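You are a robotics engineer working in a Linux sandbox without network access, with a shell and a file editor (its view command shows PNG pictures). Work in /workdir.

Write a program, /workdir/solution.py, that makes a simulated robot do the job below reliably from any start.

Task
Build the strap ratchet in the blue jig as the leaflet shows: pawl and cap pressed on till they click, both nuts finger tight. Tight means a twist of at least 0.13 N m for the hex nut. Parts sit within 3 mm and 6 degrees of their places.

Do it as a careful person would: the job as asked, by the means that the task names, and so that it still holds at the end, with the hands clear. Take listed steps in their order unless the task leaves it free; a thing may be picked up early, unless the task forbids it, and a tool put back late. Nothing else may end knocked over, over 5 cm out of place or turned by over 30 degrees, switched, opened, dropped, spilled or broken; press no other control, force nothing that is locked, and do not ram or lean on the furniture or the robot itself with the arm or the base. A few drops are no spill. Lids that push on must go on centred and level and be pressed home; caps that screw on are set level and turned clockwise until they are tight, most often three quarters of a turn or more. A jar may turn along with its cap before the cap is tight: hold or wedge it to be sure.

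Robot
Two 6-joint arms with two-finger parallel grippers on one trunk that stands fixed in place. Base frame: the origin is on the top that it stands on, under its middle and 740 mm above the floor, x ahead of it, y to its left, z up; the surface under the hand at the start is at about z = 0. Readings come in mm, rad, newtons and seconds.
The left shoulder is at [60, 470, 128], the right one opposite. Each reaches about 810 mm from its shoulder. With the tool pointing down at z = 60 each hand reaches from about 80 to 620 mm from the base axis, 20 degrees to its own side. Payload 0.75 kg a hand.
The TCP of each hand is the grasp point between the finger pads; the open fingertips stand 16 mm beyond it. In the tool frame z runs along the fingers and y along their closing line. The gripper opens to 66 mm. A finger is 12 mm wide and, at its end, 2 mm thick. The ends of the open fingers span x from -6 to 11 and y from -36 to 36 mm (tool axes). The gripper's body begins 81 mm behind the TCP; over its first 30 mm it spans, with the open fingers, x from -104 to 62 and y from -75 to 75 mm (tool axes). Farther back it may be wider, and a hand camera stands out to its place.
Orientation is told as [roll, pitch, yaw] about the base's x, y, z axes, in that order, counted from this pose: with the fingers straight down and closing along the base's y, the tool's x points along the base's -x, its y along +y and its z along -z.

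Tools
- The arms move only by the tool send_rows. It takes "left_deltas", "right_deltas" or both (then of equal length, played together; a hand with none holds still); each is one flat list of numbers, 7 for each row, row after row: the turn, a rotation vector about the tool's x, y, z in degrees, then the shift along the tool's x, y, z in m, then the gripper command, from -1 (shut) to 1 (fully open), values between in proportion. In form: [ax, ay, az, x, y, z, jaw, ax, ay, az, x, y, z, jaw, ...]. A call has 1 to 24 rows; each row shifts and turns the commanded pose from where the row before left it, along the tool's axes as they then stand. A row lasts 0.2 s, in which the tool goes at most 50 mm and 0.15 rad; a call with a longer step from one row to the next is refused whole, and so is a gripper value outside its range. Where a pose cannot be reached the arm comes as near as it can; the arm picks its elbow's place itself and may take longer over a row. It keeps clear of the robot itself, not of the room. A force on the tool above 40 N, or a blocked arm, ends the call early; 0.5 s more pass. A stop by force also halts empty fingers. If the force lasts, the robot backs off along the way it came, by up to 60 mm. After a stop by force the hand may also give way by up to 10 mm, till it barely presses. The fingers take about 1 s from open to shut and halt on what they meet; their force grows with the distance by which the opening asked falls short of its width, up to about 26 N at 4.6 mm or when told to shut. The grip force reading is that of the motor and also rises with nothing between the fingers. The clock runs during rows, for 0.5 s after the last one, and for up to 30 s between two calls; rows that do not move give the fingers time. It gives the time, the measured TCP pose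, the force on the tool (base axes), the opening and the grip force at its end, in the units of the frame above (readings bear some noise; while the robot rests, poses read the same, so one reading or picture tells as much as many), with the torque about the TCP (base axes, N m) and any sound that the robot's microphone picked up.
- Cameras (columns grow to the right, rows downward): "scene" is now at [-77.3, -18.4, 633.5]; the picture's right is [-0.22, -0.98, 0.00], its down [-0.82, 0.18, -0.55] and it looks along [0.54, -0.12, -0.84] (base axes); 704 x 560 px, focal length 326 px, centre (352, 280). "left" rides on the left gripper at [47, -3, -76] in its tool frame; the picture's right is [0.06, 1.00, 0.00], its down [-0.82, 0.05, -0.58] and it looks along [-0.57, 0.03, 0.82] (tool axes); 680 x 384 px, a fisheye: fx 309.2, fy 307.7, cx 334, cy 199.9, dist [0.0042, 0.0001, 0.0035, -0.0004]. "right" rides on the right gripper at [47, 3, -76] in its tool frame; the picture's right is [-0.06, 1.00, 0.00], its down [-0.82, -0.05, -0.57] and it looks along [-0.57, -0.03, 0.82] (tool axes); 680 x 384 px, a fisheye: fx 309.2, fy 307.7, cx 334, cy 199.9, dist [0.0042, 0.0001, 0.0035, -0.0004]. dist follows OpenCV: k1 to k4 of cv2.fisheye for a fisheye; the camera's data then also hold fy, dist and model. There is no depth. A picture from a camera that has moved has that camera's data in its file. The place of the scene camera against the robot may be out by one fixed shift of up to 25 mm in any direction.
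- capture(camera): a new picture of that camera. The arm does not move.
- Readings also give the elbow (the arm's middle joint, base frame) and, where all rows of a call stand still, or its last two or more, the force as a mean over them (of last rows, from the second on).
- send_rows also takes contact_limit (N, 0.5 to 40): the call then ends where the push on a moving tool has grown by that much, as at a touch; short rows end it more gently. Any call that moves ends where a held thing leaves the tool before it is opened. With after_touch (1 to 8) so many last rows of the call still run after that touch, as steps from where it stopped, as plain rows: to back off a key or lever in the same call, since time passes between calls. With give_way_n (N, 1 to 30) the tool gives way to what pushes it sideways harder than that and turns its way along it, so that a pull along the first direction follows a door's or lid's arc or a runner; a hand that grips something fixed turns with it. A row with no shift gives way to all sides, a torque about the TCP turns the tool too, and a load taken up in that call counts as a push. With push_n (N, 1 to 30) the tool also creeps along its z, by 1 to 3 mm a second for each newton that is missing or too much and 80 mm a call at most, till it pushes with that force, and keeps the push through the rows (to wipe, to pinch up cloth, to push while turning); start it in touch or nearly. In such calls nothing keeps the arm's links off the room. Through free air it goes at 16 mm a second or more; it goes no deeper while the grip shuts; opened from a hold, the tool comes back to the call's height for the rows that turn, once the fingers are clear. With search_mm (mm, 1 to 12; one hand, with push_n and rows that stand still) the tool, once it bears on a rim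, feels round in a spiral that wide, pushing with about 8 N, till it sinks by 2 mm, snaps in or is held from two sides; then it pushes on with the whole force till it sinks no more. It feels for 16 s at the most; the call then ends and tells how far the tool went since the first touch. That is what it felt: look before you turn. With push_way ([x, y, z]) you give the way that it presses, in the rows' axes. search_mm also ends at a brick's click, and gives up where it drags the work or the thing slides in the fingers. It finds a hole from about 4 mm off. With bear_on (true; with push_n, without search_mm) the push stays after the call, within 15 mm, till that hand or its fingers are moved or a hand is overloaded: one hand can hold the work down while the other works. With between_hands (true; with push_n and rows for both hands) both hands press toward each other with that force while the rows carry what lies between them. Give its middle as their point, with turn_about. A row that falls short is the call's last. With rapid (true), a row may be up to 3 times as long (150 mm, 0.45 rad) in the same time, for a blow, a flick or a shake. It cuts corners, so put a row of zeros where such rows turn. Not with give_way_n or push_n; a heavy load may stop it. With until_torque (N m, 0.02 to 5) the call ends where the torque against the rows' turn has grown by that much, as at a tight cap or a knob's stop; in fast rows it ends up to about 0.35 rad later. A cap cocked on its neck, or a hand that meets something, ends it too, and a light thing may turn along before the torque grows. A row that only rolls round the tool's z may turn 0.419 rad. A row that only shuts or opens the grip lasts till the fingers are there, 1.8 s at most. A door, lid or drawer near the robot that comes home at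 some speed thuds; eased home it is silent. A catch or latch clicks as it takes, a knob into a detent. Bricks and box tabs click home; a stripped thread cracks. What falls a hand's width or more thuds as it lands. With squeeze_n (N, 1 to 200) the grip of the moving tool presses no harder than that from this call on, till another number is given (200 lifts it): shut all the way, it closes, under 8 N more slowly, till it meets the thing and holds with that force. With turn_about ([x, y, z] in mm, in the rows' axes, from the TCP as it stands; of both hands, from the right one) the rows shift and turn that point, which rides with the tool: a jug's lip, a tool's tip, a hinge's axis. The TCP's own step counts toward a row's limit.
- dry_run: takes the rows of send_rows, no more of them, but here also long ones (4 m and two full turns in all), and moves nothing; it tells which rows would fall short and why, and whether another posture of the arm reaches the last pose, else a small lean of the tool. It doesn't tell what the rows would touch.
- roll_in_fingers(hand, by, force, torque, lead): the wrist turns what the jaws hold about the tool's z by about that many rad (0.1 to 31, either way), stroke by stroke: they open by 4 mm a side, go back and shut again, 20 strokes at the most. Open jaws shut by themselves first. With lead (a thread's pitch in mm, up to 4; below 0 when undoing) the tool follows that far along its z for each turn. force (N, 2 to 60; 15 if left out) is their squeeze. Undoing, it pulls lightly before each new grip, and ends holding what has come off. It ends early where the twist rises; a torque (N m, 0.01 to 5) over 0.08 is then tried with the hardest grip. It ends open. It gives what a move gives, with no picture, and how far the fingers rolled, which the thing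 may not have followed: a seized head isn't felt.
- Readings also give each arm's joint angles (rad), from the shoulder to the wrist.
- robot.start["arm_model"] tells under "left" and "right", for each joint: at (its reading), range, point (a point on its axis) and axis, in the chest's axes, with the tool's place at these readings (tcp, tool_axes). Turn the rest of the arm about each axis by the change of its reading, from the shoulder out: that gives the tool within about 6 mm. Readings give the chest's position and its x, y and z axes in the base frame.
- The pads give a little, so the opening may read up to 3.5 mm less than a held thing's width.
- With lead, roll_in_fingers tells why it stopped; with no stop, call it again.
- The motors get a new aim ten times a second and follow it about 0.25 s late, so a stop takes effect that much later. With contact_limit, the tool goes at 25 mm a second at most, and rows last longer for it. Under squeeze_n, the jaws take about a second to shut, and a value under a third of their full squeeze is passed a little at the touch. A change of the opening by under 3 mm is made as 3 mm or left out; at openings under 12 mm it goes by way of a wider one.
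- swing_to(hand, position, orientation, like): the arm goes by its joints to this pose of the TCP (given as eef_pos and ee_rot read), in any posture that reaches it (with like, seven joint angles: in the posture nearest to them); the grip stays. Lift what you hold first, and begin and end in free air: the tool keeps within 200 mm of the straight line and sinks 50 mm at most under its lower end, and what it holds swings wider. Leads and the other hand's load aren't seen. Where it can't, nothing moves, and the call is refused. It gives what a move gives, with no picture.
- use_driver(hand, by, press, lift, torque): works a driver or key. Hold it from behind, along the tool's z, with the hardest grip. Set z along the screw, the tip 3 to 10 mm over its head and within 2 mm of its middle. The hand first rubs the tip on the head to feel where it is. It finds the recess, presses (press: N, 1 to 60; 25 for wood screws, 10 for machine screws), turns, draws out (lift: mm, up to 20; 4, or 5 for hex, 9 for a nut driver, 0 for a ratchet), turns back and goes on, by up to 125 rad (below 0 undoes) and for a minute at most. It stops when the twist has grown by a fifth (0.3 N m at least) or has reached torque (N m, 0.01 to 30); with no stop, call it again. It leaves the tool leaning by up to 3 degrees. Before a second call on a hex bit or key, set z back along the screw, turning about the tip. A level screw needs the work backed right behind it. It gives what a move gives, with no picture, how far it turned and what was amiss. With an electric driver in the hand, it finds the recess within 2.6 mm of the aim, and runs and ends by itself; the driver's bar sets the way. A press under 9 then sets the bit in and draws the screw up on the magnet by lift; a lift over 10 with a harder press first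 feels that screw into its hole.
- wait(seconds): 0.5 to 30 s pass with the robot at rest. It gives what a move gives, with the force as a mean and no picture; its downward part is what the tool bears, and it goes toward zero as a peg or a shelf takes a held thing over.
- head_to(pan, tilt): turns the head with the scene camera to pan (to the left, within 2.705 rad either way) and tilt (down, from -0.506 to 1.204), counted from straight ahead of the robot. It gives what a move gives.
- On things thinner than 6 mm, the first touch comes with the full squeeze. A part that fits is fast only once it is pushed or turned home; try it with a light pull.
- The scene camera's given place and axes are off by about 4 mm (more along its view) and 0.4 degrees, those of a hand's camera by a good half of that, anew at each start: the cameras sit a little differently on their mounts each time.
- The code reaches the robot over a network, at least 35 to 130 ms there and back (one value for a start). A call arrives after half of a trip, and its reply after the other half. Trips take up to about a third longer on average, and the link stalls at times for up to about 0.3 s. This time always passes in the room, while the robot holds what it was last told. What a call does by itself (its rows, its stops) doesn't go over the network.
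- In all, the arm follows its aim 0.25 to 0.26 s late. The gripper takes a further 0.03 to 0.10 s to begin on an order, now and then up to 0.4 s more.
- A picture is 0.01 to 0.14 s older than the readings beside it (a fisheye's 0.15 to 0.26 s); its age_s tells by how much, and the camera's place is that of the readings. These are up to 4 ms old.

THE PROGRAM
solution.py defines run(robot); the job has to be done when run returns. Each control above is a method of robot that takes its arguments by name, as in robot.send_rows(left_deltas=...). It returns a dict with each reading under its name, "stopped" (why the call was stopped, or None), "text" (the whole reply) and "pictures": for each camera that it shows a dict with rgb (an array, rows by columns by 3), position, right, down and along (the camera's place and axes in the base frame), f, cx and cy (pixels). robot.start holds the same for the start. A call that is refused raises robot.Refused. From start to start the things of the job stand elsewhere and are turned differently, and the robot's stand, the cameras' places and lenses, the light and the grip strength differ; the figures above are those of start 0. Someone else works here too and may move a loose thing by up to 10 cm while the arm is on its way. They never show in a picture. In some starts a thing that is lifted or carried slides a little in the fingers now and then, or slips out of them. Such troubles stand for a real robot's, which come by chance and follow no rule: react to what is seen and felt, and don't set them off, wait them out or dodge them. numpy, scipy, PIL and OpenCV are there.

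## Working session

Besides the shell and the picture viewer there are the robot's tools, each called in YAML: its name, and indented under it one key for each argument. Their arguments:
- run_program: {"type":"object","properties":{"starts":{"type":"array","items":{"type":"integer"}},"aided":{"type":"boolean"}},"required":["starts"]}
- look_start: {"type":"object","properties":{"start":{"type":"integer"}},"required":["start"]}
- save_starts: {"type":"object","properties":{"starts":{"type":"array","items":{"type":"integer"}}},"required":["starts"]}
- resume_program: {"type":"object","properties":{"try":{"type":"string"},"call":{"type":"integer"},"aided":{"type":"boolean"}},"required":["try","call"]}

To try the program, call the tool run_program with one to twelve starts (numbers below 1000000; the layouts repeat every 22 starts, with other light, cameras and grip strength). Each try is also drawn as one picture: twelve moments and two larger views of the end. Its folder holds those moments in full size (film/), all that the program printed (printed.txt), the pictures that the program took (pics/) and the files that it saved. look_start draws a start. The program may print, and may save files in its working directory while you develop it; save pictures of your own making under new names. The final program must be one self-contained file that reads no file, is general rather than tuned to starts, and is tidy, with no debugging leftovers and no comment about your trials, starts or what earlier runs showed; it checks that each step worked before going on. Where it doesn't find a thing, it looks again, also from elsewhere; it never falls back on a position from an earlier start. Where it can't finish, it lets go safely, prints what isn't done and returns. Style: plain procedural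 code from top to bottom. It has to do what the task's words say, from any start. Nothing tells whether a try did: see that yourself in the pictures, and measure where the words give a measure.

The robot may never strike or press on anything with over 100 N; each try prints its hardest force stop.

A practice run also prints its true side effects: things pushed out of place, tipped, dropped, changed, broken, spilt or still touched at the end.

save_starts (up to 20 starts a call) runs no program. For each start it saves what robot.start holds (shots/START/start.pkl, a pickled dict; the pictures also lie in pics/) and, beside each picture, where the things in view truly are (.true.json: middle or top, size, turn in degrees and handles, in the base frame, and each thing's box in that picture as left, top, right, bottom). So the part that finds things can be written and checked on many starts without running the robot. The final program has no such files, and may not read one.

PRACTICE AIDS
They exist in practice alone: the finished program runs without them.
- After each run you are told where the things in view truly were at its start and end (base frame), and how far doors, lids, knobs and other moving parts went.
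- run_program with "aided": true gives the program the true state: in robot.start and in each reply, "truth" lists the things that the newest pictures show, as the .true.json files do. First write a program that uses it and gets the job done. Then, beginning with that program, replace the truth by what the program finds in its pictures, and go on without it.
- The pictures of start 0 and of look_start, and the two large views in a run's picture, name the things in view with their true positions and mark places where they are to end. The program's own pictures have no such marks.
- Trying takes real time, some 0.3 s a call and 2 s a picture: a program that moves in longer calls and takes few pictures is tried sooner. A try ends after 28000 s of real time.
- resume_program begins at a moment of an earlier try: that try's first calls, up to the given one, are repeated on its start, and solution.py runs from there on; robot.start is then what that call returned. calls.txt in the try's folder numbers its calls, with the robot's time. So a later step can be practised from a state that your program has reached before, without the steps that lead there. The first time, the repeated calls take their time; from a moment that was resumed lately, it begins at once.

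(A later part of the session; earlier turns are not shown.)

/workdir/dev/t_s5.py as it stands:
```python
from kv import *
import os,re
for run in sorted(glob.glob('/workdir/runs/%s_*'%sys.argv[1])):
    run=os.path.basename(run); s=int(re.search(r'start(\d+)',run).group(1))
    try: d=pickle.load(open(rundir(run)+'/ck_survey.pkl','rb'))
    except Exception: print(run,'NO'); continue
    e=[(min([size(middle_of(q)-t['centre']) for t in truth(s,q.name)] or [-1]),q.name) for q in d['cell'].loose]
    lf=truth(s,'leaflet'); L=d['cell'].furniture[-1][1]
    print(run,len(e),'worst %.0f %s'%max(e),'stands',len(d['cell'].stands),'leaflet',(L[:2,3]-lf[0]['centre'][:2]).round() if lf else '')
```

```bash
cd /workdir; cat mk.sh; wc -l src/*.py; ls
```

```text
#!/bin/bash
# usage: mk.sh trialfile  -> dev build
cd /workdir/src; cat [a-y]_*.py > /workdir/dev/core.py; cat [a-y]_*.py z_dev.py "$1" > /workdir/solution.py; python3 -c "import ast;ast.parse(open('/workdir/solution.py').read())"
   335 src/a_geom.py
   137 src/b_parts.py
   285 src/c_arm.py
   206 src/d_look.py
   326 src/e_find.py
   204 src/f_plan.py
   220 src/g_hand.py
   421 src/h_steps.py
    23 src/i_run.py
    73 src/z_dev.py
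  2230 total
dev
last.sh
lg.sh
mk.sh
pics
runs
shots
solution.py
src
src_040
src_041
src_044
src_045
src_047
src_053
src_060
start0
trials
```

```bash
cd /workdir/dev; python3 t_s5.py 062 2>&1 | tail -40
```

```text
062_start118 13 worst 9 grip stands 2 leaflet [ 1. -1.]
062_start121 13 worst 10 cap stands 2 leaflet [12.  4.]
062_start122 13 worst 6 lower handle arm stands 2 leaflet [10.  0.]
062_start123 13 worst 11 nut stands 2 leaflet [ 3. -4.]
062_start124 13 worst 9 cap stands 2 leaflet [7. 1.]
062_start125 13 worst 3 nut stands 2 leaflet [ 6. -1.]
062_start126 13 worst 10 nut stands 2 leaflet [15. -1.]
062_start127 13 worst 6 pawl stands 2 leaflet [14.  2.]
062_start128 13 worst 10 sleeve stands 2 leaflet [ 1. -4.]
062_start129 13 worst 9 pawl stands 2 leaflet [14.  2.]
062_start130 13 worst 6 wheel stands 2 leaflet [10. -2.]
062_start131 13 worst 12 grip stands 2 leaflet [17.  8.]
```

```bash
cd /workdir; wc -c src/*.py; grep -c '#D' src/*.py; awk 'length>120' src/[a-y]_*.py | wc -l;  awk 'length>130' src/[a-y]_*.py | wc -l; cat src/a_geom.py
```

```text
 13355 src/a_geom.py
  6995 src/b_parts.py
 12702 src/c_arm.py
 10564 src/d_look.py
 17431 src/e_find.py
 11324 src/f_plan.py
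 10557 src/g_hand.py
 20697 src/h_steps.py
   942 src/i_run.py
  2495 src/z_dev.py
107062 total
src/a_geom.py:0
src/b_parts.py:0
src/c_arm.py:1
src/d_look.py:2
src/e_find.py:5
src/f_plan.py:0
src/g_hand.py:8
src/h_steps.py:16
src/i_run.py:3
src/z_dev.py:0
16
9
import time
from itertools import product
from types import SimpleNamespace

import cv2
import numpy as np
from scipy.optimize import least_squares
from scipy.spatial import ConvexHull
from scipy.spatial.transform import Rotation

# Lengths are in mm and angles in rad. A pose is a 4 x 4 matrix.

X, Y, Z = np.eye(3)
ANY_TURN = np.arange(24) * np.pi / 12
HALF_TURNS = (0, np.pi)


# ---------------------------------------------------------------- poses

def pose(position=(0, 0, 0), turn=(0, 0, 0)):
    """The pose with this position and this rotation (vector or matrix)."""
    T = np.eye(4)
    turn = np.asarray(turn, float)
    T[:3, :3] = turn if turn.ndim == 2 else cv2.Rodrigues(turn)[0]
    T[:3, 3] = position
    return T


def inv(T):
    return pose(-T[:3, :3].T @ T[:3, 3], T[:3, :3].T)


def apply(T, points):
    return np.asarray(points, float) @ T[:3, :3].T + T[:3, 3]


def turn_of(T):
    return Rotation.from_matrix(T[:3, :3]).as_rotvec()


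def six(T):
    """Shift and rotation vector of a pose."""
    return np.r_[T[:3, 3], turn_of(T)]


def yaw_of(T):
    return np.arctan2(T[1, 0] - T[0, 1], T[0, 0] + T[1, 1])


def wrap(angle, period=2 * np.pi):
    return (angle + period / 2) % period - period / 2


def size(v):
    return np.linalg.norm(v, axis=-1)


def unit(v):
    return v / (size(v)[..., None] + 1e-12)


def moved(T, shift):
    return pose(shift) @ T


def about(point, turn):
    """The motion that turns things round this point."""
    return pose(point, turn) @ pose(-point)


def flat(x, y, z, yaw):
    """A level pose."""
    return pose((x, y, z), yaw * Z)


def levelled(T):
    return flat(*T[:3, 3], yaw_of(T))


def tilt_of(T):
    return np.arccos(np.clip(T[2, 2], -1, 1))


def spread(shift, turn):
    """A covariance from the standard deviations of a shift and of a turn."""
    return np.diag(np.r_[shift * np.ones(3), turn * np.ones(3)] ** 2)


def restate(covariance, T):
    """A covariance in the axes of a frame that stands at T, told in the axes in which T is given."""
    R = T[:3, :3]
    carry = np.block([[R, np.cross(T[:3, 3], R.T).T], [np.zeros((3, 3)), R]])
    return carry @ covariance @ carry.T


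# ---------------------------------------------------------------- shapes

def circle(r, x=0.0, y=0.0, n=32):
    a = np.arange(n) * 2 * np.pi / n
    return np.c_[x + r * np.cos(a), y + r * np.sin(a)]


def box(x0, x1, y0, y1):
    return np.array([[x0, y0], [x1, y0], [x1, y1], [x0, y1]], float)


def link(r0, r1, length):
    """The outline round two circles on the x axis."""
    a = np.arccos((r0 - r1) / length)
    big, small = np.linspace(a, 2 * np.pi - a, 21), np.linspace(-a, a, 17)
    return np.r_[np.c_[r0 * np.cos(big), r0 * np.sin(big)],
                 np.c_[length + r1 * np.cos(small), r1 * np.sin(small)]]


def segment(r, gap, side):
    """What is left of a disc on one side of a slot along x."""
    a = np.arcsin(gap / 2 / r)
    a = np.linspace(a, np.pi - a, 13)
    return side * np.c_[r * np.cos(a), r * np.sin(a)]


def level(outline, z):
    return np.c_[outline, np.full(len(outline), float(z))]


def hull(points, shrink=0.2):
    """The bounding planes of the convex hull, drawn in a little."""
    planes = np.unique(ConvexHull(points).equations.round(4), axis=0)
    planes[:, -1] += shrink
    return planes


def line(a, b, faces=(0, 0, 0, 0, 0, 0)):
    """Samples of an edge: point, step along it and, where it shows only as an outline, its two faces' normals."""
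    n = max(1, int(size(b - a) / 2 + 0.37))
    points = a + (np.arange(n)[:, None] + 0.5) / n * (b - a)
    return np.c_[points, np.tile(np.r_[(b - a) / n, faces], (n, 1))]


def loop(points):
    return np.vstack([line(a, b) for a, b in zip(points, np.roll(points, -1, 0))])


def prism(outline, z0, z1, holes=(), top=None, ends=(0, 1)):
    """An upright solid. top: its upper outline, where that differs; ends: which of its rims show as edges."""
    rims = level(outline, z0), level(outline if top is None else top, z1)
    edges = [loop(rims[i]) for i in ends]
    normals = unit(np.cross(np.roll(rims[0], -1, 0) - rims[0], rims[1] - rims[0]))
    for a, b, m, n in zip(*rims, normals, np.roll(normals, 1, 0)):
        edges.append(line(a, b, np.r_[m, n] * (m @ n > 0.85)))
    edges += [loop(level(hole, (z0, z1)[i])) for hole in holes for i in ends]
    corners = np.vstack(rims)
    holes = [np.insert(hull(hole, -0.2), 2, 0, axis=1) for hole in holes]
    return dict(corners=corners, planes=hull(corners), holes=holes, edges=np.vstack(edges))


def block(corners):
    """A convex solid that only hides what lies behind it."""
    corners = np.array(corners, float)
    return dict(corners=corners, planes=hull(corners), holes=[], edges=np.zeros((0, 12)))


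def rod(r, z0, z1, x=0.0, y=0.0, chamfer=0.0):
    """The solids of a round pin with a chamfered tip."""
    if not chamfer:
        return [prism(circle(r, x, y), z0, z1)]
    return [prism(circle(r, x, y), z0, z1 - chamfer),
            prism(circle(r, x, y), z1 - chamfer, z1, top=circle(r - chamfer, x, y), ends=(1,))]


def shape(solids, marks=()):
    """A part: its solids, and its edges together with those of flat marks on it."""
    corners = np.vstack([solid["corners"] for solid in solids])
    return dict(solids=solids, edges=np.vstack([solid["edges"] for solid in solids] + [loop(m) for m in marks]),
                corners=corners, middle=(corners.min(0) + corners.max(0)) / 2)


def joined(things):
    """One shape from several things, pairs of shape and pose."""
    solids, edges = [], []
    for part, T in things:
        solids += [dict(solid, corners=apply(T, solid["corners"]), planes=solid["planes"] @ inv(T),
                        holes=[hole @ inv(T) for hole in solid["holes"]]) for solid in part["solids"]]
        ways = part["edges"][:, 3:].reshape(-1, 3, 3) @ T[:3, :3].T
        edges.append(np.c_[apply(T, part["edges"][:, :3]), ways.reshape(-1, 9)])
    return dict(solids=solids, edges=np.vstack(edges), corners=np.vstack([solid["corners"] for solid in solids]))


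def hidden(points, eye, things):
    """Which of the points the things, pairs of shape and pose, hide from the eye."""
    result = np.zeros(len(points), bool)
    for part, T in things:
        start = apply(inv(T), eye)
        rays = apply(inv(T), points) - start
        ways = unit(rays)
        for solid in part["solids"]:
            middle = (solid["corners"].min(0) + solid["corners"].max(0)) / 2
            near = size(np.cross(ways, middle - start)) < size(solid["corners"] - middle).max()
            near = np.flatnonzero(near & ~result)
            if not len(near):
                continue
            planes = solid["planes"]
            rate = rays[near] @ planes[:, :3].T + 1e-12
            t = -(planes[:, :3] @ start + planes[:, 3]) / rate
            enter = np.where(rate < 0, t, 0).max(1).clip(0)
            leave = np.where(rate > 0, t, 1).min(1).clip(None, 1)
            hit = enter < leave
            for hole in solid["holes"]:
                a, b = (((start + k[:, None] * rays[near]) @ hole[:, :3].T + hole[:, 3]).max(1) < 0
                        for k in (enter, leave))
                hit &= ~(a & b)
            result[near[hit]] = True
    return result


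# ---------------------------------------------------------------- pictures

# What has been worked out from the picture that was used last.
latest = {}


def camera_pose(picture):
    axes = np.array([picture["right"], picture["down"], picture["along"]], float).T
    return pose(picture["position"], Rotation.from_matrix(axes).as_matrix())


def pixels(picture, points):
    """Where points, given in the camera's axes, lie in the picture."""
    if picture.get("model") == "fisheye":
        r = np.hypot(points[..., 0], points[..., 1]) + 1e-9
        a, k = np.arctan2(r, points[..., 2]), picture["dist"]
        scale = a * (1 + a * a * (k[0] + a * a * (k[1] + a * a * (k[2] + a * a * k[3])))) / r
    else:
        scale = 1 / np.maximum(points[..., 2], 1e-3)
    focal = [picture["f"], picture.get("fy", picture["f"])]
    return points[..., :2] * scale[..., None] * focal + [picture["cx"], picture["cy"]]


def sample(image, uv):
    """The image's values at these places; nothing outside it."""
    places = uv.reshape(-1, 2).astype(np.float32)
    count = len(places)
    places = np.r_[places, np.zeros((-count % 1024 or 1024, 2), np.float32)].reshape(-1, 1024, 2)
    values = cv2.remap(image, places, None, cv2.INTER_LINEAR)
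    return values.reshape(-1, *image.shape[2:])[:count].reshape(uv.shape[:-1] + image.shape[2:])


def in_picture(picture, uv, margin=4):
    height, width = picture["rgb"].shape[:2]
    inside = (uv > margin).all(-1) & (uv[..., 0] < width - 1 - margin) & (uv[..., 1] < height - 1 - margin)
    if picture.get("model") == "fisheye":
        inside &= size(uv - [picture["cx"], picture["cy"]]) < 322
    return inside


def tones_of(picture):
    """The picture's brightness and colour as three planes, scaled by its overall brightness."""
    if latest.get("rgb") is not picture["rgb"]:
        rgb = cv2.GaussianBlur(picture["rgb"].astype(np.float32), (0, 0), 0.5)
        red, green, blue = np.moveaxis(rgb / (np.median(rgb) + 10), -1, 0)
        tones = np.dstack([(red + green + blue) / 3, 1.2 * (red - green), 1.2 * (green - blue)])
        latest.clear()
        latest.update(rgb=picture["rgb"], tones=tones.astype(np.float32))
    return latest["tones"]


def visible_edges(picture, part, T, others):
    """Points and tangents, in the part's axes, of the edges that show when it stands at T before the camera."""
    edges = part["edges"]
    sight = apply(inv(T), np.zeros(3)) - edges[:, :3]
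    edges = edges[(sight * edges[:, 6:9]).sum(1) * (sight * edges[:, 9:12]).sum(1) <= 0]
    points = apply(T, edges[:, :3])
    keep = in_picture(picture, pixels(picture, points)) & (points[:, 2] > 10)
    keep &= size(np.cross(unit(points), unit(edges[:, 3:6]) @ T[:3, :3].T)) > 0.25
    edges, points = edges[keep], points[keep]
    edges = edges[~hidden(points, np.zeros(3), [(part, T)] + list(others))]
    return edges[:, :3], edges[:, 3:6]


def project_edges(picture, T, points, tangents):
    """The edge samples' places in the picture, their normals there and their weights by length."""
    uv = pixels(picture, apply(T, points))
    along = pixels(picture, apply(T, points + 0.1 * tangents)) - uv
    return uv, unit(along)[:, ::-1] * [1, -1], np.minimum(size(along) * 10 / 3.5, 1.2)


def edge_steps(picture, uv, normals, reach, keep=3):
    """Offsets along each normal, in pixels, and strengths of the strongest changes in the picture."""
    offsets = np.arange(-reach - 1, reach + 1.01, 0.5)
    across = uv[:, None] + offsets[:, None] * normals[:, None]
    along = (normals[:, ::-1] * [1, -1])[:, None]
    profile = sum(sample(tones_of(picture), across + k * along) for k in (-1.5, -0.5, 0.5, 1.5)) / 4
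    change = size(profile[:, 3:] - profile[:, :-3])
    before, here, after = change[:, :-2], change[:, 1:-1], change[:, 2:]
    light = (profile[:, 4:-1, 0] + profile[:, 1:-4, 0]) / 2 + 0.3
    peaks = np.where((here > before) & (here >= after), here / light, 0)
    places = offsets[1:-4] + 0.75 + 0.25 * (after - before) / np.maximum(2 * here - before - after, 1e-6)
    best = np.argsort(-peaks, 1)[:, :keep]
    return np.take_along_axis(places, best, 1), np.take_along_axis(peaks, best, 1)


def edge_weight(strength):
    return np.clip((strength - 0.03) / 0.12, 0, 1) * np.clip(strength / 0.4, 0.3, 1) ** 0.5


def edge_rates(picture, T, points, normals):
    """How far each sample moves along its normal for a small shift and turn of the part in its own axes."""
    base = pixels(picture, apply(T, points))
    rates = np.stack([((pixels(picture, apply(T, points + 0.1 * axis)) - base) * normals).sum(1) / 0.1
                      for axis in (X, Y, Z)], 1)
    return np.c_[rates, np.cross(points, rates)]


def refine(picture, part, T, others, expected, doubt, reaches=(5, 3, 2)):
    """Fits the part's edges to the picture, from T. expected, doubt: the pose known beforehand and its
    covariance in the part's axes. Returns the pose, its covariance and the share of edges that were found."""
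    firm = np.linalg.inv(doubt)
    total, found = firm, 0.0
    for reach in reaches:
        points, tangents = visible_edges(picture, part, T, others)
        if len(points) < 8:
            return T, doubt, 0.0
        uv, normals, lengths = project_edges(picture, T, points, tangents)
        places, strengths = edge_steps(picture, uv, normals, reach)
        rates, weights = edge_rates(picture, T, points, normals), edge_weight(strengths)
        off, step = six(inv(expected) @ T), np.zeros(6)
        for width in np.geomspace(0.6 * reach, max(0.2 * reach, 0.5), 6):
            miss = places - (rates @ step)[:, None]
            odds = weights * np.exp(-0.5 * (miss / width) ** 2)
            odds *= odds / (odds.sum(1, keepdims=True) + 0.05) * lengths[:, None] / width ** 2 * 0.4
            total = firm + rates.T @ (odds.sum(1)[:, None] * rates)
            step += np.linalg.solve(total, rates.T @ (odds * miss).sum(1) - firm @ (off + step))
        T = T @ pose(step[:3], step[3:])
        found = ((np.abs(miss) < 1.0) & (strengths > 0.06)).any(1) @ lengths / lengths.sum()
    return T, np.linalg.inv(total), found
```

```bash
cd /workdir; cat src/b_parts.py src/c_arm.py
```

```text
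# ---------------------------------------------------------------- the parts
# A part's origin is under its bore. The jig's origin is on the table under its socket, with x toward the handle end.

def jig_shape():
    solids = [prism(box(-135, 149.5, -39.7, 39.7), 0, 9.5),
              prism(circle(21), 9.5, 14.3, ends=(0,)),
              prism(circle(21), 14.3, 23.5, holes=[circle(15.35)], ends=(1,)),
              prism(box(-115.8, -84.9, -24.8, 24.8), 9.5, 32.2),
              prism(box(99.5, 129.9, -24.8, 24.8), 9.5, 24)]
    for side in (1, -1):
        solids += rod(2.8, 32.2, 39.4, -100, side * 19.2, 2) + rod(2.8, 24, 31.2, 115, side * 19.2, 2)
        solids += [prism(circle(4.8, x, side * 31), 9.5, 11.7, ends=(1,)) for x in (-125, 140)]
    return shape(solids, [level(circle(15.35), 14.3), level(box(-77.2, -26.9, -38.1, -25.8), 10.5),
                          level(box(34.8, 84.9, -38.1, -25.8), 10.5)])


def spool_shape():
    solids = [prism(circle(15.05), 0, 9.8)]
    for side in (1, -1):
        half = segment(11.1, 5, side)
        solids += [prism(half, 9.8, 94.7, ends=(0,)), prism(half, 94.7, 98, top=segment(9.55, 8.3, side), ends=(1,))]
    return shape(solids)


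def wheel_shape():
    a = np.arange(14)[:, None] * np.pi / 7 + [0, 0.022, 0.23]
    teeth = np.c_[np.cos(a.ravel()), np.sin(a.ravel())] * np.tile([24.95, 21.1, 23.45], 14)[:, None]
    return shape([prism(teeth, 0, 4, holes=[segment(11.4, 3.3, side) for side in (1, -1)])])


def pawl_shape():
    """The boss and the finger have one underside, without edges where they overlap."""
    solids = [prism(circle(8.9), 0, 12.9, holes=[circle(3.1)]),
              prism(np.array([[0.7, -7.3], [30, -13.9], [28.2, -7.5], [5.2, 5.7]]), 0, 3.8)]
    for solid, other in (solids, solids[::-1]):
        points = solid["edges"][:, :3] + 0.5 * Z
        solid["edges"] = solid["edges"][(points @ other["planes"][:, :3].T + other["planes"][:, 3]).max(1) > 0]
    return shape(solids)


def stud(x, top):
    """A stud with its threaded, chamfered end."""
    return [prism(circle(5.9, x), 4, top - 17.5), prism(circle(5.8, x), top - 17.5, top - 1.6, ends=()),
            prism(circle(5.8, x), top - 1.6, top, top=circle(4.95, x), ends=(1,))]


JIG = jig_shape()
HANDLE_OUTLINE, FRAME_OUTLINE = link(20.1, 15.1, 115), link(21.05, 15.05, 100)
CAP_MOUTH = level(circle(11.4), 0)
SHAPES = {
    "spool": spool_shape(),
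    "lower handle arm": shape([prism(HANDLE_OUTLINE, 0, 4, holes=[circle(11.45)]),
                               prism(box(26.1, 61.3, -9, 9), 4, 7.4)] + stud(115, 93)),
    "wheel": wheel_shape(),
    "lower frame plate": shape([prism(FRAME_OUTLINE, 0, 4, holes=[circle(11.45)]),
                                prism(box(22, 25.8, -16.9, 16.9), 4, 57.8)] + stud(100, 76)),
    "grip": shape([prism(circle(13.9), 0, 70, holes=[circle(6.2)])]),
    "sleeve": shape([prism(circle(9.45), 0, 54, holes=[circle(6.3)])]),
    "upper frame plate": shape([prism(FRAME_OUTLINE, 0, 4, holes=[circle(11.45), circle(6.45, 100)])]
                               + rod(3, 4, 14, 55, -4, 1.3)),
    "upper handle arm": shape([prism(HANDLE_OUTLINE, 0, 4, holes=[circle(11.45), circle(6.45, 115)])]),
    "cap": shape([prism(circle(15.35), 0, 11.1), prism(circle(15.35), 11.1, 13, top=circle(6), ends=())], [CAP_MOUTH]),
    "pawl": pawl_shape(),
    "nut": shape([prism(circle(11, n=6), 0, 12, holes=[circle(6)])]),
}

# A spool that has fallen over rolls till its slot is at the side, where it does not show.
LYING_SPOOL = shape([prism(circle(15.05), 0, 9.8), prism(circle(10.9), 9.8, 94.7, ends=(0,)),
                     prism(circle(10.9), 94.7, 98, top=circle(9.3), ends=(1,))])

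LEAFLET = shape([block([(x, y, z) for x in (-215, 215) for y, z in ((-108, 0), (29, 268), (97, 0))])])
BOARD = shape([prism(box(-105, 105, -125, 125), 0, 9)] + rod(15, 9, 21, -60) + rod(15, 9, 21, 40)
              + rod(4.5, 9, 27, -70, 80) + rod(4.5, 9, 27, 70, 80))
REST = shape([prism(box(-90, 90, -150, 150), 0, 8)] + [prism(box(x - 5, x + 5, -148, 148), 8, 21) for x in (-50, 51)])
POLE = shape(rod(50, 0, 22) + rod(28, 22, 700))
ARM_BASE = shape(rod(108, 0, 15) + rod(70, 15, 170))


# ---------------------------------------------------------------- the gripper, in the tool's axes

def finger_shape(side):
    blade = [(9.6, -0.5, 16.5), (-1.8, -0.5, 16.5), (9.6, 2.5, 16.5), (-1.8, 2.5, 16.5),
             (21, 3, -45), (21, 29, -45), (-19.5, 3, -45), (-19.5, 29, -45)]
    root = [(x, y, z) for x, z in ((-19.5, -45), (21, -36), (28, -44), (28, -55), (15, -81), (-35, -81))
            for y in (4, 30)]
    return shape([block(np.array(corners) * [1, side, 1]) for corners in (blade, root)])


def fingertips_shape(opening):
    outline = np.array([(13.15, 9.75, -5), (9.08, 0, 15.8), (-1.27, 0, 15.8), (-8.5, 1.5, -10)]) + opening / 2 * Y
    edges = [line(a, b) for tip in (outline, outline * [1, -1, 1]) for a, b in zip(tip, tip[1:])]
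    return dict(solids=[], edges=np.vstack(edges), corners=outline)


FINGERS = {side: finger_shape(side) for side in (1, -1)}
BODY = shape([block(list(product(x, y, z))) for x, y, z in (((-45, 62), (-75, 75), (-81, -120)),
                                                            ((-104, -45), (-35, 35), (-90, -140)),
                                                            ((34, 60), (-16, 16), (-66, -81)),
                                                            ((-40, 40), (-40, 40), (-120, -240)))])


def fingers(T, opening):
    """The two fingers, as pairs of shape and pose, of a tool at T."""
    return [(FINGERS[side], T @ pose(side * opening / 2 * Y)) for side in (1, -1)]


def skin(part, step):
    """Points all over a shape, about `step` apart."""
    points = []
    for solid in part["solids"]:
        for a, b, c in solid["corners"][ConvexHull(solid["corners"]).simplices]:
            k = np.linspace(0, 1, int(2 * max(size(a - b), size(a - c)) / step) + 2)
            points += [a + u * (b - a) + v * (c - a) for u in k for v in k if u + v < 1.001]
    points = np.array(points)
    return points[np.unique((points / step * 1.4).round(), axis=0, return_index=True)[1]]


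FINGER_SKIN, BODY_SKIN = skin(FINGERS[1], 6), skin(BODY, 16)


def gripper_points(opening):
    finger = FINGER_SKIN + opening / 2 * Y
    return np.vstack([finger, finger * [1, -1, 1], BODY_SKIN])


def clearance(points, things, enough=30.0):
    """How far the points stay from the things, pairs of shape and pose, up to `enough`."""
    for part, T in things:
        local = apply(inv(T), points)
        local = local[((local > part["corners"].min(0) - enough) & (local < part["corners"].max(0) + enough)).all(1)]
        for solid in part["solids"] if len(local) else ():
            near = ((local > solid["corners"].min(0) - enough) & (local < solid["corners"].max(0) + enough)).all(1)
            if near.any():
                enough = min(enough, (local[near] @ solid["planes"][:, :3].T + solid["planes"][:, 3]).max(1).min())
    return enough


# ---------------------------------------------------------------- the arms
# The joints' zero points are off by some degrees. `told` poses are as the robot reads and takes them; all other poses
# are corrected by the offsets that calibrate() finds.

UPPER_ARM, FOREARM, HAND = 305.94, 299.9, 199.7
DOWN = np.diag([-1.0, 1, -1])
OPEN = 66.0
LIMITS = np.array([3.03, 1.41, 2.89, 3.03, 2.18, 3.03])
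# How far ahead each joint has to be asked when it turns forward and back. Shoulder and elbow sag and have much play,
# so the tool comes to its place only where both turn forward at the end.
AHEAD_ON, AHEAD_BACK = np.array([[0, -3, -3, 0, 0, 0], [0, -36, -20, 0, 0, 0]]) / 1000

robot = None
arms = {}
cell = SimpleNamespace(sounds="")


class Trouble(Exception):
    """A step did not go as it should, and may be tried again."""


class Failure(Exception):
    """The job cannot go on."""


def forward(arm, q):
    """The tool's pose at these joint angles."""
    return (pose(arm.shoulder, q[0] * Z) @ pose(turn=q[1] * Y) @ pose(UPPER_ARM * Z, q[2] * Y)
            @ pose(FOREARM * Z, q[3] * Z) @ pose(turn=q[4] * Y) @ pose(HAND * Z, q[5] * Z))


def joints(arm, T):
    """The joint angles, elbow up, for a pose of the tool or for each of many."""
    wrist = T[..., :3, 3] - HAND * T[..., :3, 2] - arm.shoulder
    waist, slope = np.arctan2(wrist[..., 1], wrist[..., 0]), np.arctan2(size(wrist[..., :2]), wrist[..., 2])
    far = size(wrist)
    upper = slope - np.arccos(np.clip((UPPER_ARM ** 2 + far ** 2 - FOREARM ** 2) / (2 * UPPER_ARM * far), -1, 1))
    fore = slope + np.arccos(np.clip((FOREARM ** 2 + far ** 2 - UPPER_ARM ** 2) / (2 * FOREARM * far), -1, 1))
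    R = Rotation.from_euler("yz", np.c_[np.ravel(fore), np.ravel(waist)]).inv().as_matrix()
    R = R.reshape(T[..., :3, :3].shape) @ T[..., :3, :3]
    return np.array([waist, upper, fore - upper, np.arctan2(R[..., 1, 2], R[..., 0, 2]),
                     np.arccos(np.clip(R[..., 2, 2], -1, 1)), np.arctan2(R[..., 2, 1], -R[..., 2, 0])])


def strain(arm, T):
    """How ill a pose, or each of many, suits the arm: infinite where it is out of reach."""
    _, shoulder, elbow, twist, wrist, roll = np.abs(joints(arm, T))
    fits = (shoulder < 1.36) & (elbow > 0.3) & (elbow < 2.8) & (twist < 1.5) & (abs(wrist - 1.2) < 0.9) & (roll < 2.9)
    cost = 3 * (1.2 - elbow).clip(0) ** 2 + 3 * (elbow - 2.3).clip(0) + (roll - 2.4).clip(0)
    return np.where(fits, cost + 0.5 * twist ** 2 + 0.03 * roll ** 2, np.inf)


def told_pose(reply, hand):
    return pose(reply[hand + "_eef_pos"], Rotation.from_euler("xyz", reply[hand + "_ee_rot"]).as_matrix() @ DOWN)


def tool(arm):
    """Where the tool is."""
    return forward(arm, joints(arm, arm.told) + arm.offsets)


def goal(arm):
    """Where the tool is asked to be."""
    return forward(arm, joints(arm, arm.aim) + arm.offsets)


def set_up(start):
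    cell.reply = start
    for hand in ("left", "right"):
        told = told_pose(start, hand)
        shoulder = start["chest position"] + np.array(start["arm_model"][hand]["point"][1], float)
        mount = inv(told) @ camera_pose(start["pictures"][hand])
        arms[hand] = SimpleNamespace(hand=hand, side=np.sign(shoulder[1]), shoulder=shoulder, told=told, aim=told,
                                     offsets=np.zeros(6), told_mount=mount, mount=mount, jaw=OPEN,
                                     opening=start[hand + "_width"], held=None, grasp=None)
    for arm in arms.values():
        aim_anew(arm)
    cell.furniture = [(POLE, np.eye(4))] + [(ARM_BASE, pose(arm.shoulder * [1, 1, 0])) for arm in arms.values()]
    cell.assembly, cell.built, cell.loose, cell.stands, cell.slots, cell.sightings = JIG, [], [], [], [], []


def take_in(reply, arm=None):
    """Notes the readings of a reply. Returns whether the arm's move was cut short."""
    for each in arms.values():
        each.told, each.opening = told_pose(reply, each.hand), reply[each.hand + "_width"]
        each.force = np.array(reply[each.hand + "_force"], float)
    cell.reply = reply
    cell.sounds += reply.get("heard") or ""
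    short = bool(reply["stopped"]) or any("out of reach" in key for key in reply)
    if short and arm:
        arm.aim, arm.unsure = arm.told, True
    return short


def aim_anew(arm):
    """Asks for the pose that is read. After a stop or a push it is not known to the millimetre what was asked last."""
    position, orientation = cell.reply[arm.hand + "_eef_pos"], cell.reply[arm.hand + "_ee_rot"]
    arm.aim, arm.unsure = arm.told, False
    take_in(robot.swing_to(hand=arm.hand, position=position, orientation=orientation,
                           like=cell.reply[arm.hand + "_joint angles"]))


def rows_for(arm, start, aims):
    rows = []
    for a, b in zip([start] + aims, aims):
        step = six(inv(a) @ b)
        rows += [*np.degrees(step[3:]), *step[:3] / 1000, 2 * arm.jaw / OPEN - 1]
    return {arm.hand + "_deltas": [float(value) for value in rows]}


def send(arm, path, rest=2, **options):
    """Leads the tool through these poses, one to a row, and lets it come to rest. Returns whether it got there."""
    aims = [forward(arm, np.clip(joints(arm, T) - arm.offsets, -3.03, LIMITS)) for T in path + path[-1:] * rest]
    while aims:
        reply = robot.send_rows(**rows_for(arm, arm.aim, aims[:24]), **options)
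        arm.aim, aims = aims[:24][-1], aims[24:]
        short = take_in(reply, arm)
        if arm.held and (arm.opening < arm.held.width - 5 or "left the tool" in (reply["stopped"] or "")):
            name, arm.held, cell.spot = arm.held.name, None, tool(arm)[:3, 3]
            raise Trouble(f"the {name} slipped out of the fingers")
        if short:
            return False
    return True


def straight(a, b, step=30.0):
    """Poses along the straight line from a to b."""
    turn = turn_of(inv(a) @ b)
    n = int(max(size(b[:3, 3] - a[:3, 3]) / step, size(turn) / 0.12)) + 1
    return [moved(a @ pose(turn=turn * k / n), (b[:3, 3] - a[:3, 3]) * k / n) for k in range(1, n + 1)]


def thinned(path, step):
    """The poses, one to a row, that follow a path."""
    steps = [six(inv(p) @ q) for p, q in zip(path, path[1:])]
    effort = np.cumsum([0] + [max(size(s[:3]) / step, size(s[3:]) / 0.12) + 1e-6 for s in steps])
    poses = []
    for k in np.interp(np.linspace(0, effort[-1], int(effort[-1]) + 2)[1:], effort, np.arange(len(path))):
        i = min(int(k), len(steps) - 1)
        poses.append(path[i] @ pose(steps[i][:3] * (k - i), steps[i][3:] * (k - i)))
    return poses


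def move(arm, T, step=30.0, **options):
    return send(arm, straight(goal(arm), T, step), **options)


def shift(arm, by, step=30.0, **options):
    return move(arm, moved(goal(arm), by), step, **options)


def follow(arm, path, rest=2):
    """Leads the tool along the path from where it is. Each joint is asked to run ahead by as much as it trails."""
    qs, aims = np.array([joints(arm, T) for T in [tool(arm)] + path]), [goal(arm)]
    turns = np.diff(qs, axis=0)
    for q, turn in zip(qs, np.vstack([turns[:1], turns])):
        back = AHEAD_BACK * [1, size((forward(arm, q)[:3, 3] - arm.shoulder)[:2]) / 500, 1, 1, 1, 1]
        aims += straight(aims[-1], forward(arm, q + np.where(turn > 0, AHEAD_ON, back)), 46)
    if not send(arm, aims[1:], rest):
        raise Trouble(f"the {arm.hand} arm was stopped on its way")


def set_jaw(arm, opening, **options):
    arm.jaw = float(np.clip(opening, 0, OPEN))
    send(arm, [goal(arm)], **options)


def raised(arm, T, height):
    """The pose above T at this height, swung and drawn in so far that the shoulder turns forward on the way down."""
    up = max(height - T[2, 3], 0)
    most, inward = joints(arm, T)[1] - 0.0007 * min(up, 50) + 1e-6, unit((arm.shoulder - T[:3, 3]) * [1, 1, 0])
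    T = moved(T, up * Z)
    for _ in range(900):
        _, shoulder, elbow, _, wrist, _ = joints(arm, T)
        if elbow > 0.25 and shoulder < most and wrist < 2.11:
            break
        share = np.clip(up / 40 - 1.5, 0, 1) * (wrist < 2.11)
        T = moved(about(T[:3, 3], 0.002 * (1 - 0.7 * share) * np.cross(Z, inward)) @ T, share * inward)
    return T


def descent(arm, T, height):
    """The poses, one to a row, down from this height to T, slowing down at the end."""
    return [raised(arm, T, T[2, 3] + up) for up in [*np.arange(height - T[2, 3], 40, -18), 30, 18, 9, 3, 0]]


def come_to(arm, T):
    """Comes down to T, from a little above it."""
    if arm.unsure:
        rise(arm, 25)
    path = descent(arm, T, tool(arm)[2, 3])
    follow(arm, straight(tool(arm), path[0], 12) + path[1:])


def rise(arm, by):
    now = tool(arm)
    follow(arm, thinned([raised(arm, now, now[2, 3] + z) for z in np.linspace(0, by, 12)], 12))
    if arm.unsure:
        aim_anew(arm)


def route(arm, a, b, height, tuck=0.0, ahead=0.0):
    """The poses up from a, across at this height by an even turn of the joints, and down to b. On the way the hand is
    drawn in toward the shoulder by the share `tuck`, or kept farther ahead of the camera's pole."""
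    up, down = [raised(arm, a, z) for z in np.linspace(a[2, 3], max(height, a[2, 3]), 12)], descent(arm, b, height)
    ends, across = [np.r_[joints(arm, T), T[2, 3]] for T in (up[-1], down[0])], []
    for k in np.linspace(0, 1, 40):
        *q, z = ends[0] + (ends[1] - ends[0]) * k
        T = forward(arm, q)
        aside = ((arm.shoulder - T[:3, 3]) * [tuck, tuck, 0] + ahead * X) * min(1, 6 * k, 6 - 6 * k)
        across.append(raised(arm, moved(T, (z - T[2, 3]) * Z + aside), 0))
    return thinned([a] + up, 25) + thinned(across, 36) + down[1:]


def leeway(arm, path, enough=25.0):
    """How far the hand and what it holds stay from the furniture at each pose of a path."""
    points = gripper_points(arm.jaw)
    if arm.held:
        points = np.r_[points, apply(arm.grasp, arm.held.shape["corners"])]
    return np.array([clearance(apply(T, points), cell.furniture, enough) for T in path])


def travel(arm, T, height=170.0):
    """Goes up, across with the hand and what it holds above this height, and down to T, round the furniture."""
    if arm.held:
        height = max(height, 145 + max(U[2, 3] - apply(U @ arm.grasp, arm.held.shape["corners"])[:, 2].min()
                                       for U in (tool(arm), T)))
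    if size((T - tool(arm))[:2, 3]) < 20 and size(turn_of(inv(T) @ tool(arm))) < 0.15:
        return follow(arm, straight(tool(arm), T, 14))
    routes, enough = [], leeway(arm, [tool(arm), T]).min() - 2
    for more, *detour in ((0,), (0, 0.15), (60,), (0, 0.3), (0, 0, 50), (60, 0.3), (0, 0, 110), (140,)):
        path = route(arm, tool(arm), T, height + more, *detour)
        routes.append((leeway(arm, path).min(), path))
        if routes[-1][0] >= enough:
            break
    gap, path = max(routes, key=lambda found: found[0])
    if len(routes) > 1: say("   route", len(routes), "gap %.0f of %.0f" % (gap, enough))  #D
    if gap < min(enough, 3):
        raise Trouble(f"the {arm.hand} arm finds no free way")
    follow(arm, path)


def park(arm):
    turn = Rotation.from_euler("z", arm.side * 0.45).as_matrix() @ DOWN
    travel(arm, pose(arm.shoulder * [1, 1, 0] + (230, arm.side * 110, 260), turn))


def use(arm):
    """Gets the other arm out of this one's way."""
    for other in arms.values():
        if other is not arm and tool(other)[1, 3] * other.side < 560:
            park(other)


def steer(arm, T, point):
    """One small move of the tool's `point` toward where it lies at T: sideways by the wrist, down by the shoulder."""
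    now = tool(arm)
    q, asked, to, used = joints(arm, now), joints(arm, goal(arm)), apply(T, point), [1, 3, 4, 5]

    def miss(turns):
        U = forward(arm, q + turns)
        return np.r_[to - apply(U, point), turn_of(T @ inv(U))[2]]

    need = np.zeros(6)
    rates = np.array([miss(need) - miss(1e-4 * e) for e in np.eye(6)[used]]).T * 1e4
    need[used] = np.linalg.solve(rates, miss(need))
    if need[1] < 0.001:
        need[1], need[3:] = 0, np.linalg.solve(rates[[0, 1, 3], 1:], miss(0)[[0, 1, 3]])
    else:
        need[1] += max(q[1] - asked[1] - 0.008, 0)
    return move(arm, forward(arm, asked + need), 8)


def wiggle(arm, radius):
    """Leads the fingertips round in a small circle, by the wrist."""
    start, angles = goal(arm), np.arange(14) * np.pi / 4
    turns = radius / HAND * np.minimum(angles / 2 + 0.5, 1)[:, None] * np.c_[np.cos(angles), np.sin(angles), 0 * angles]
    send(arm, [start @ about(-HAND * Z, turn) for turn in turns] + [start])


def lag(arm):
    """How far the tool stays above where it is asked to be: a measure of how hard it bears on something."""
    return tool(arm)[2, 3] - goal(arm)[2, 3]
```

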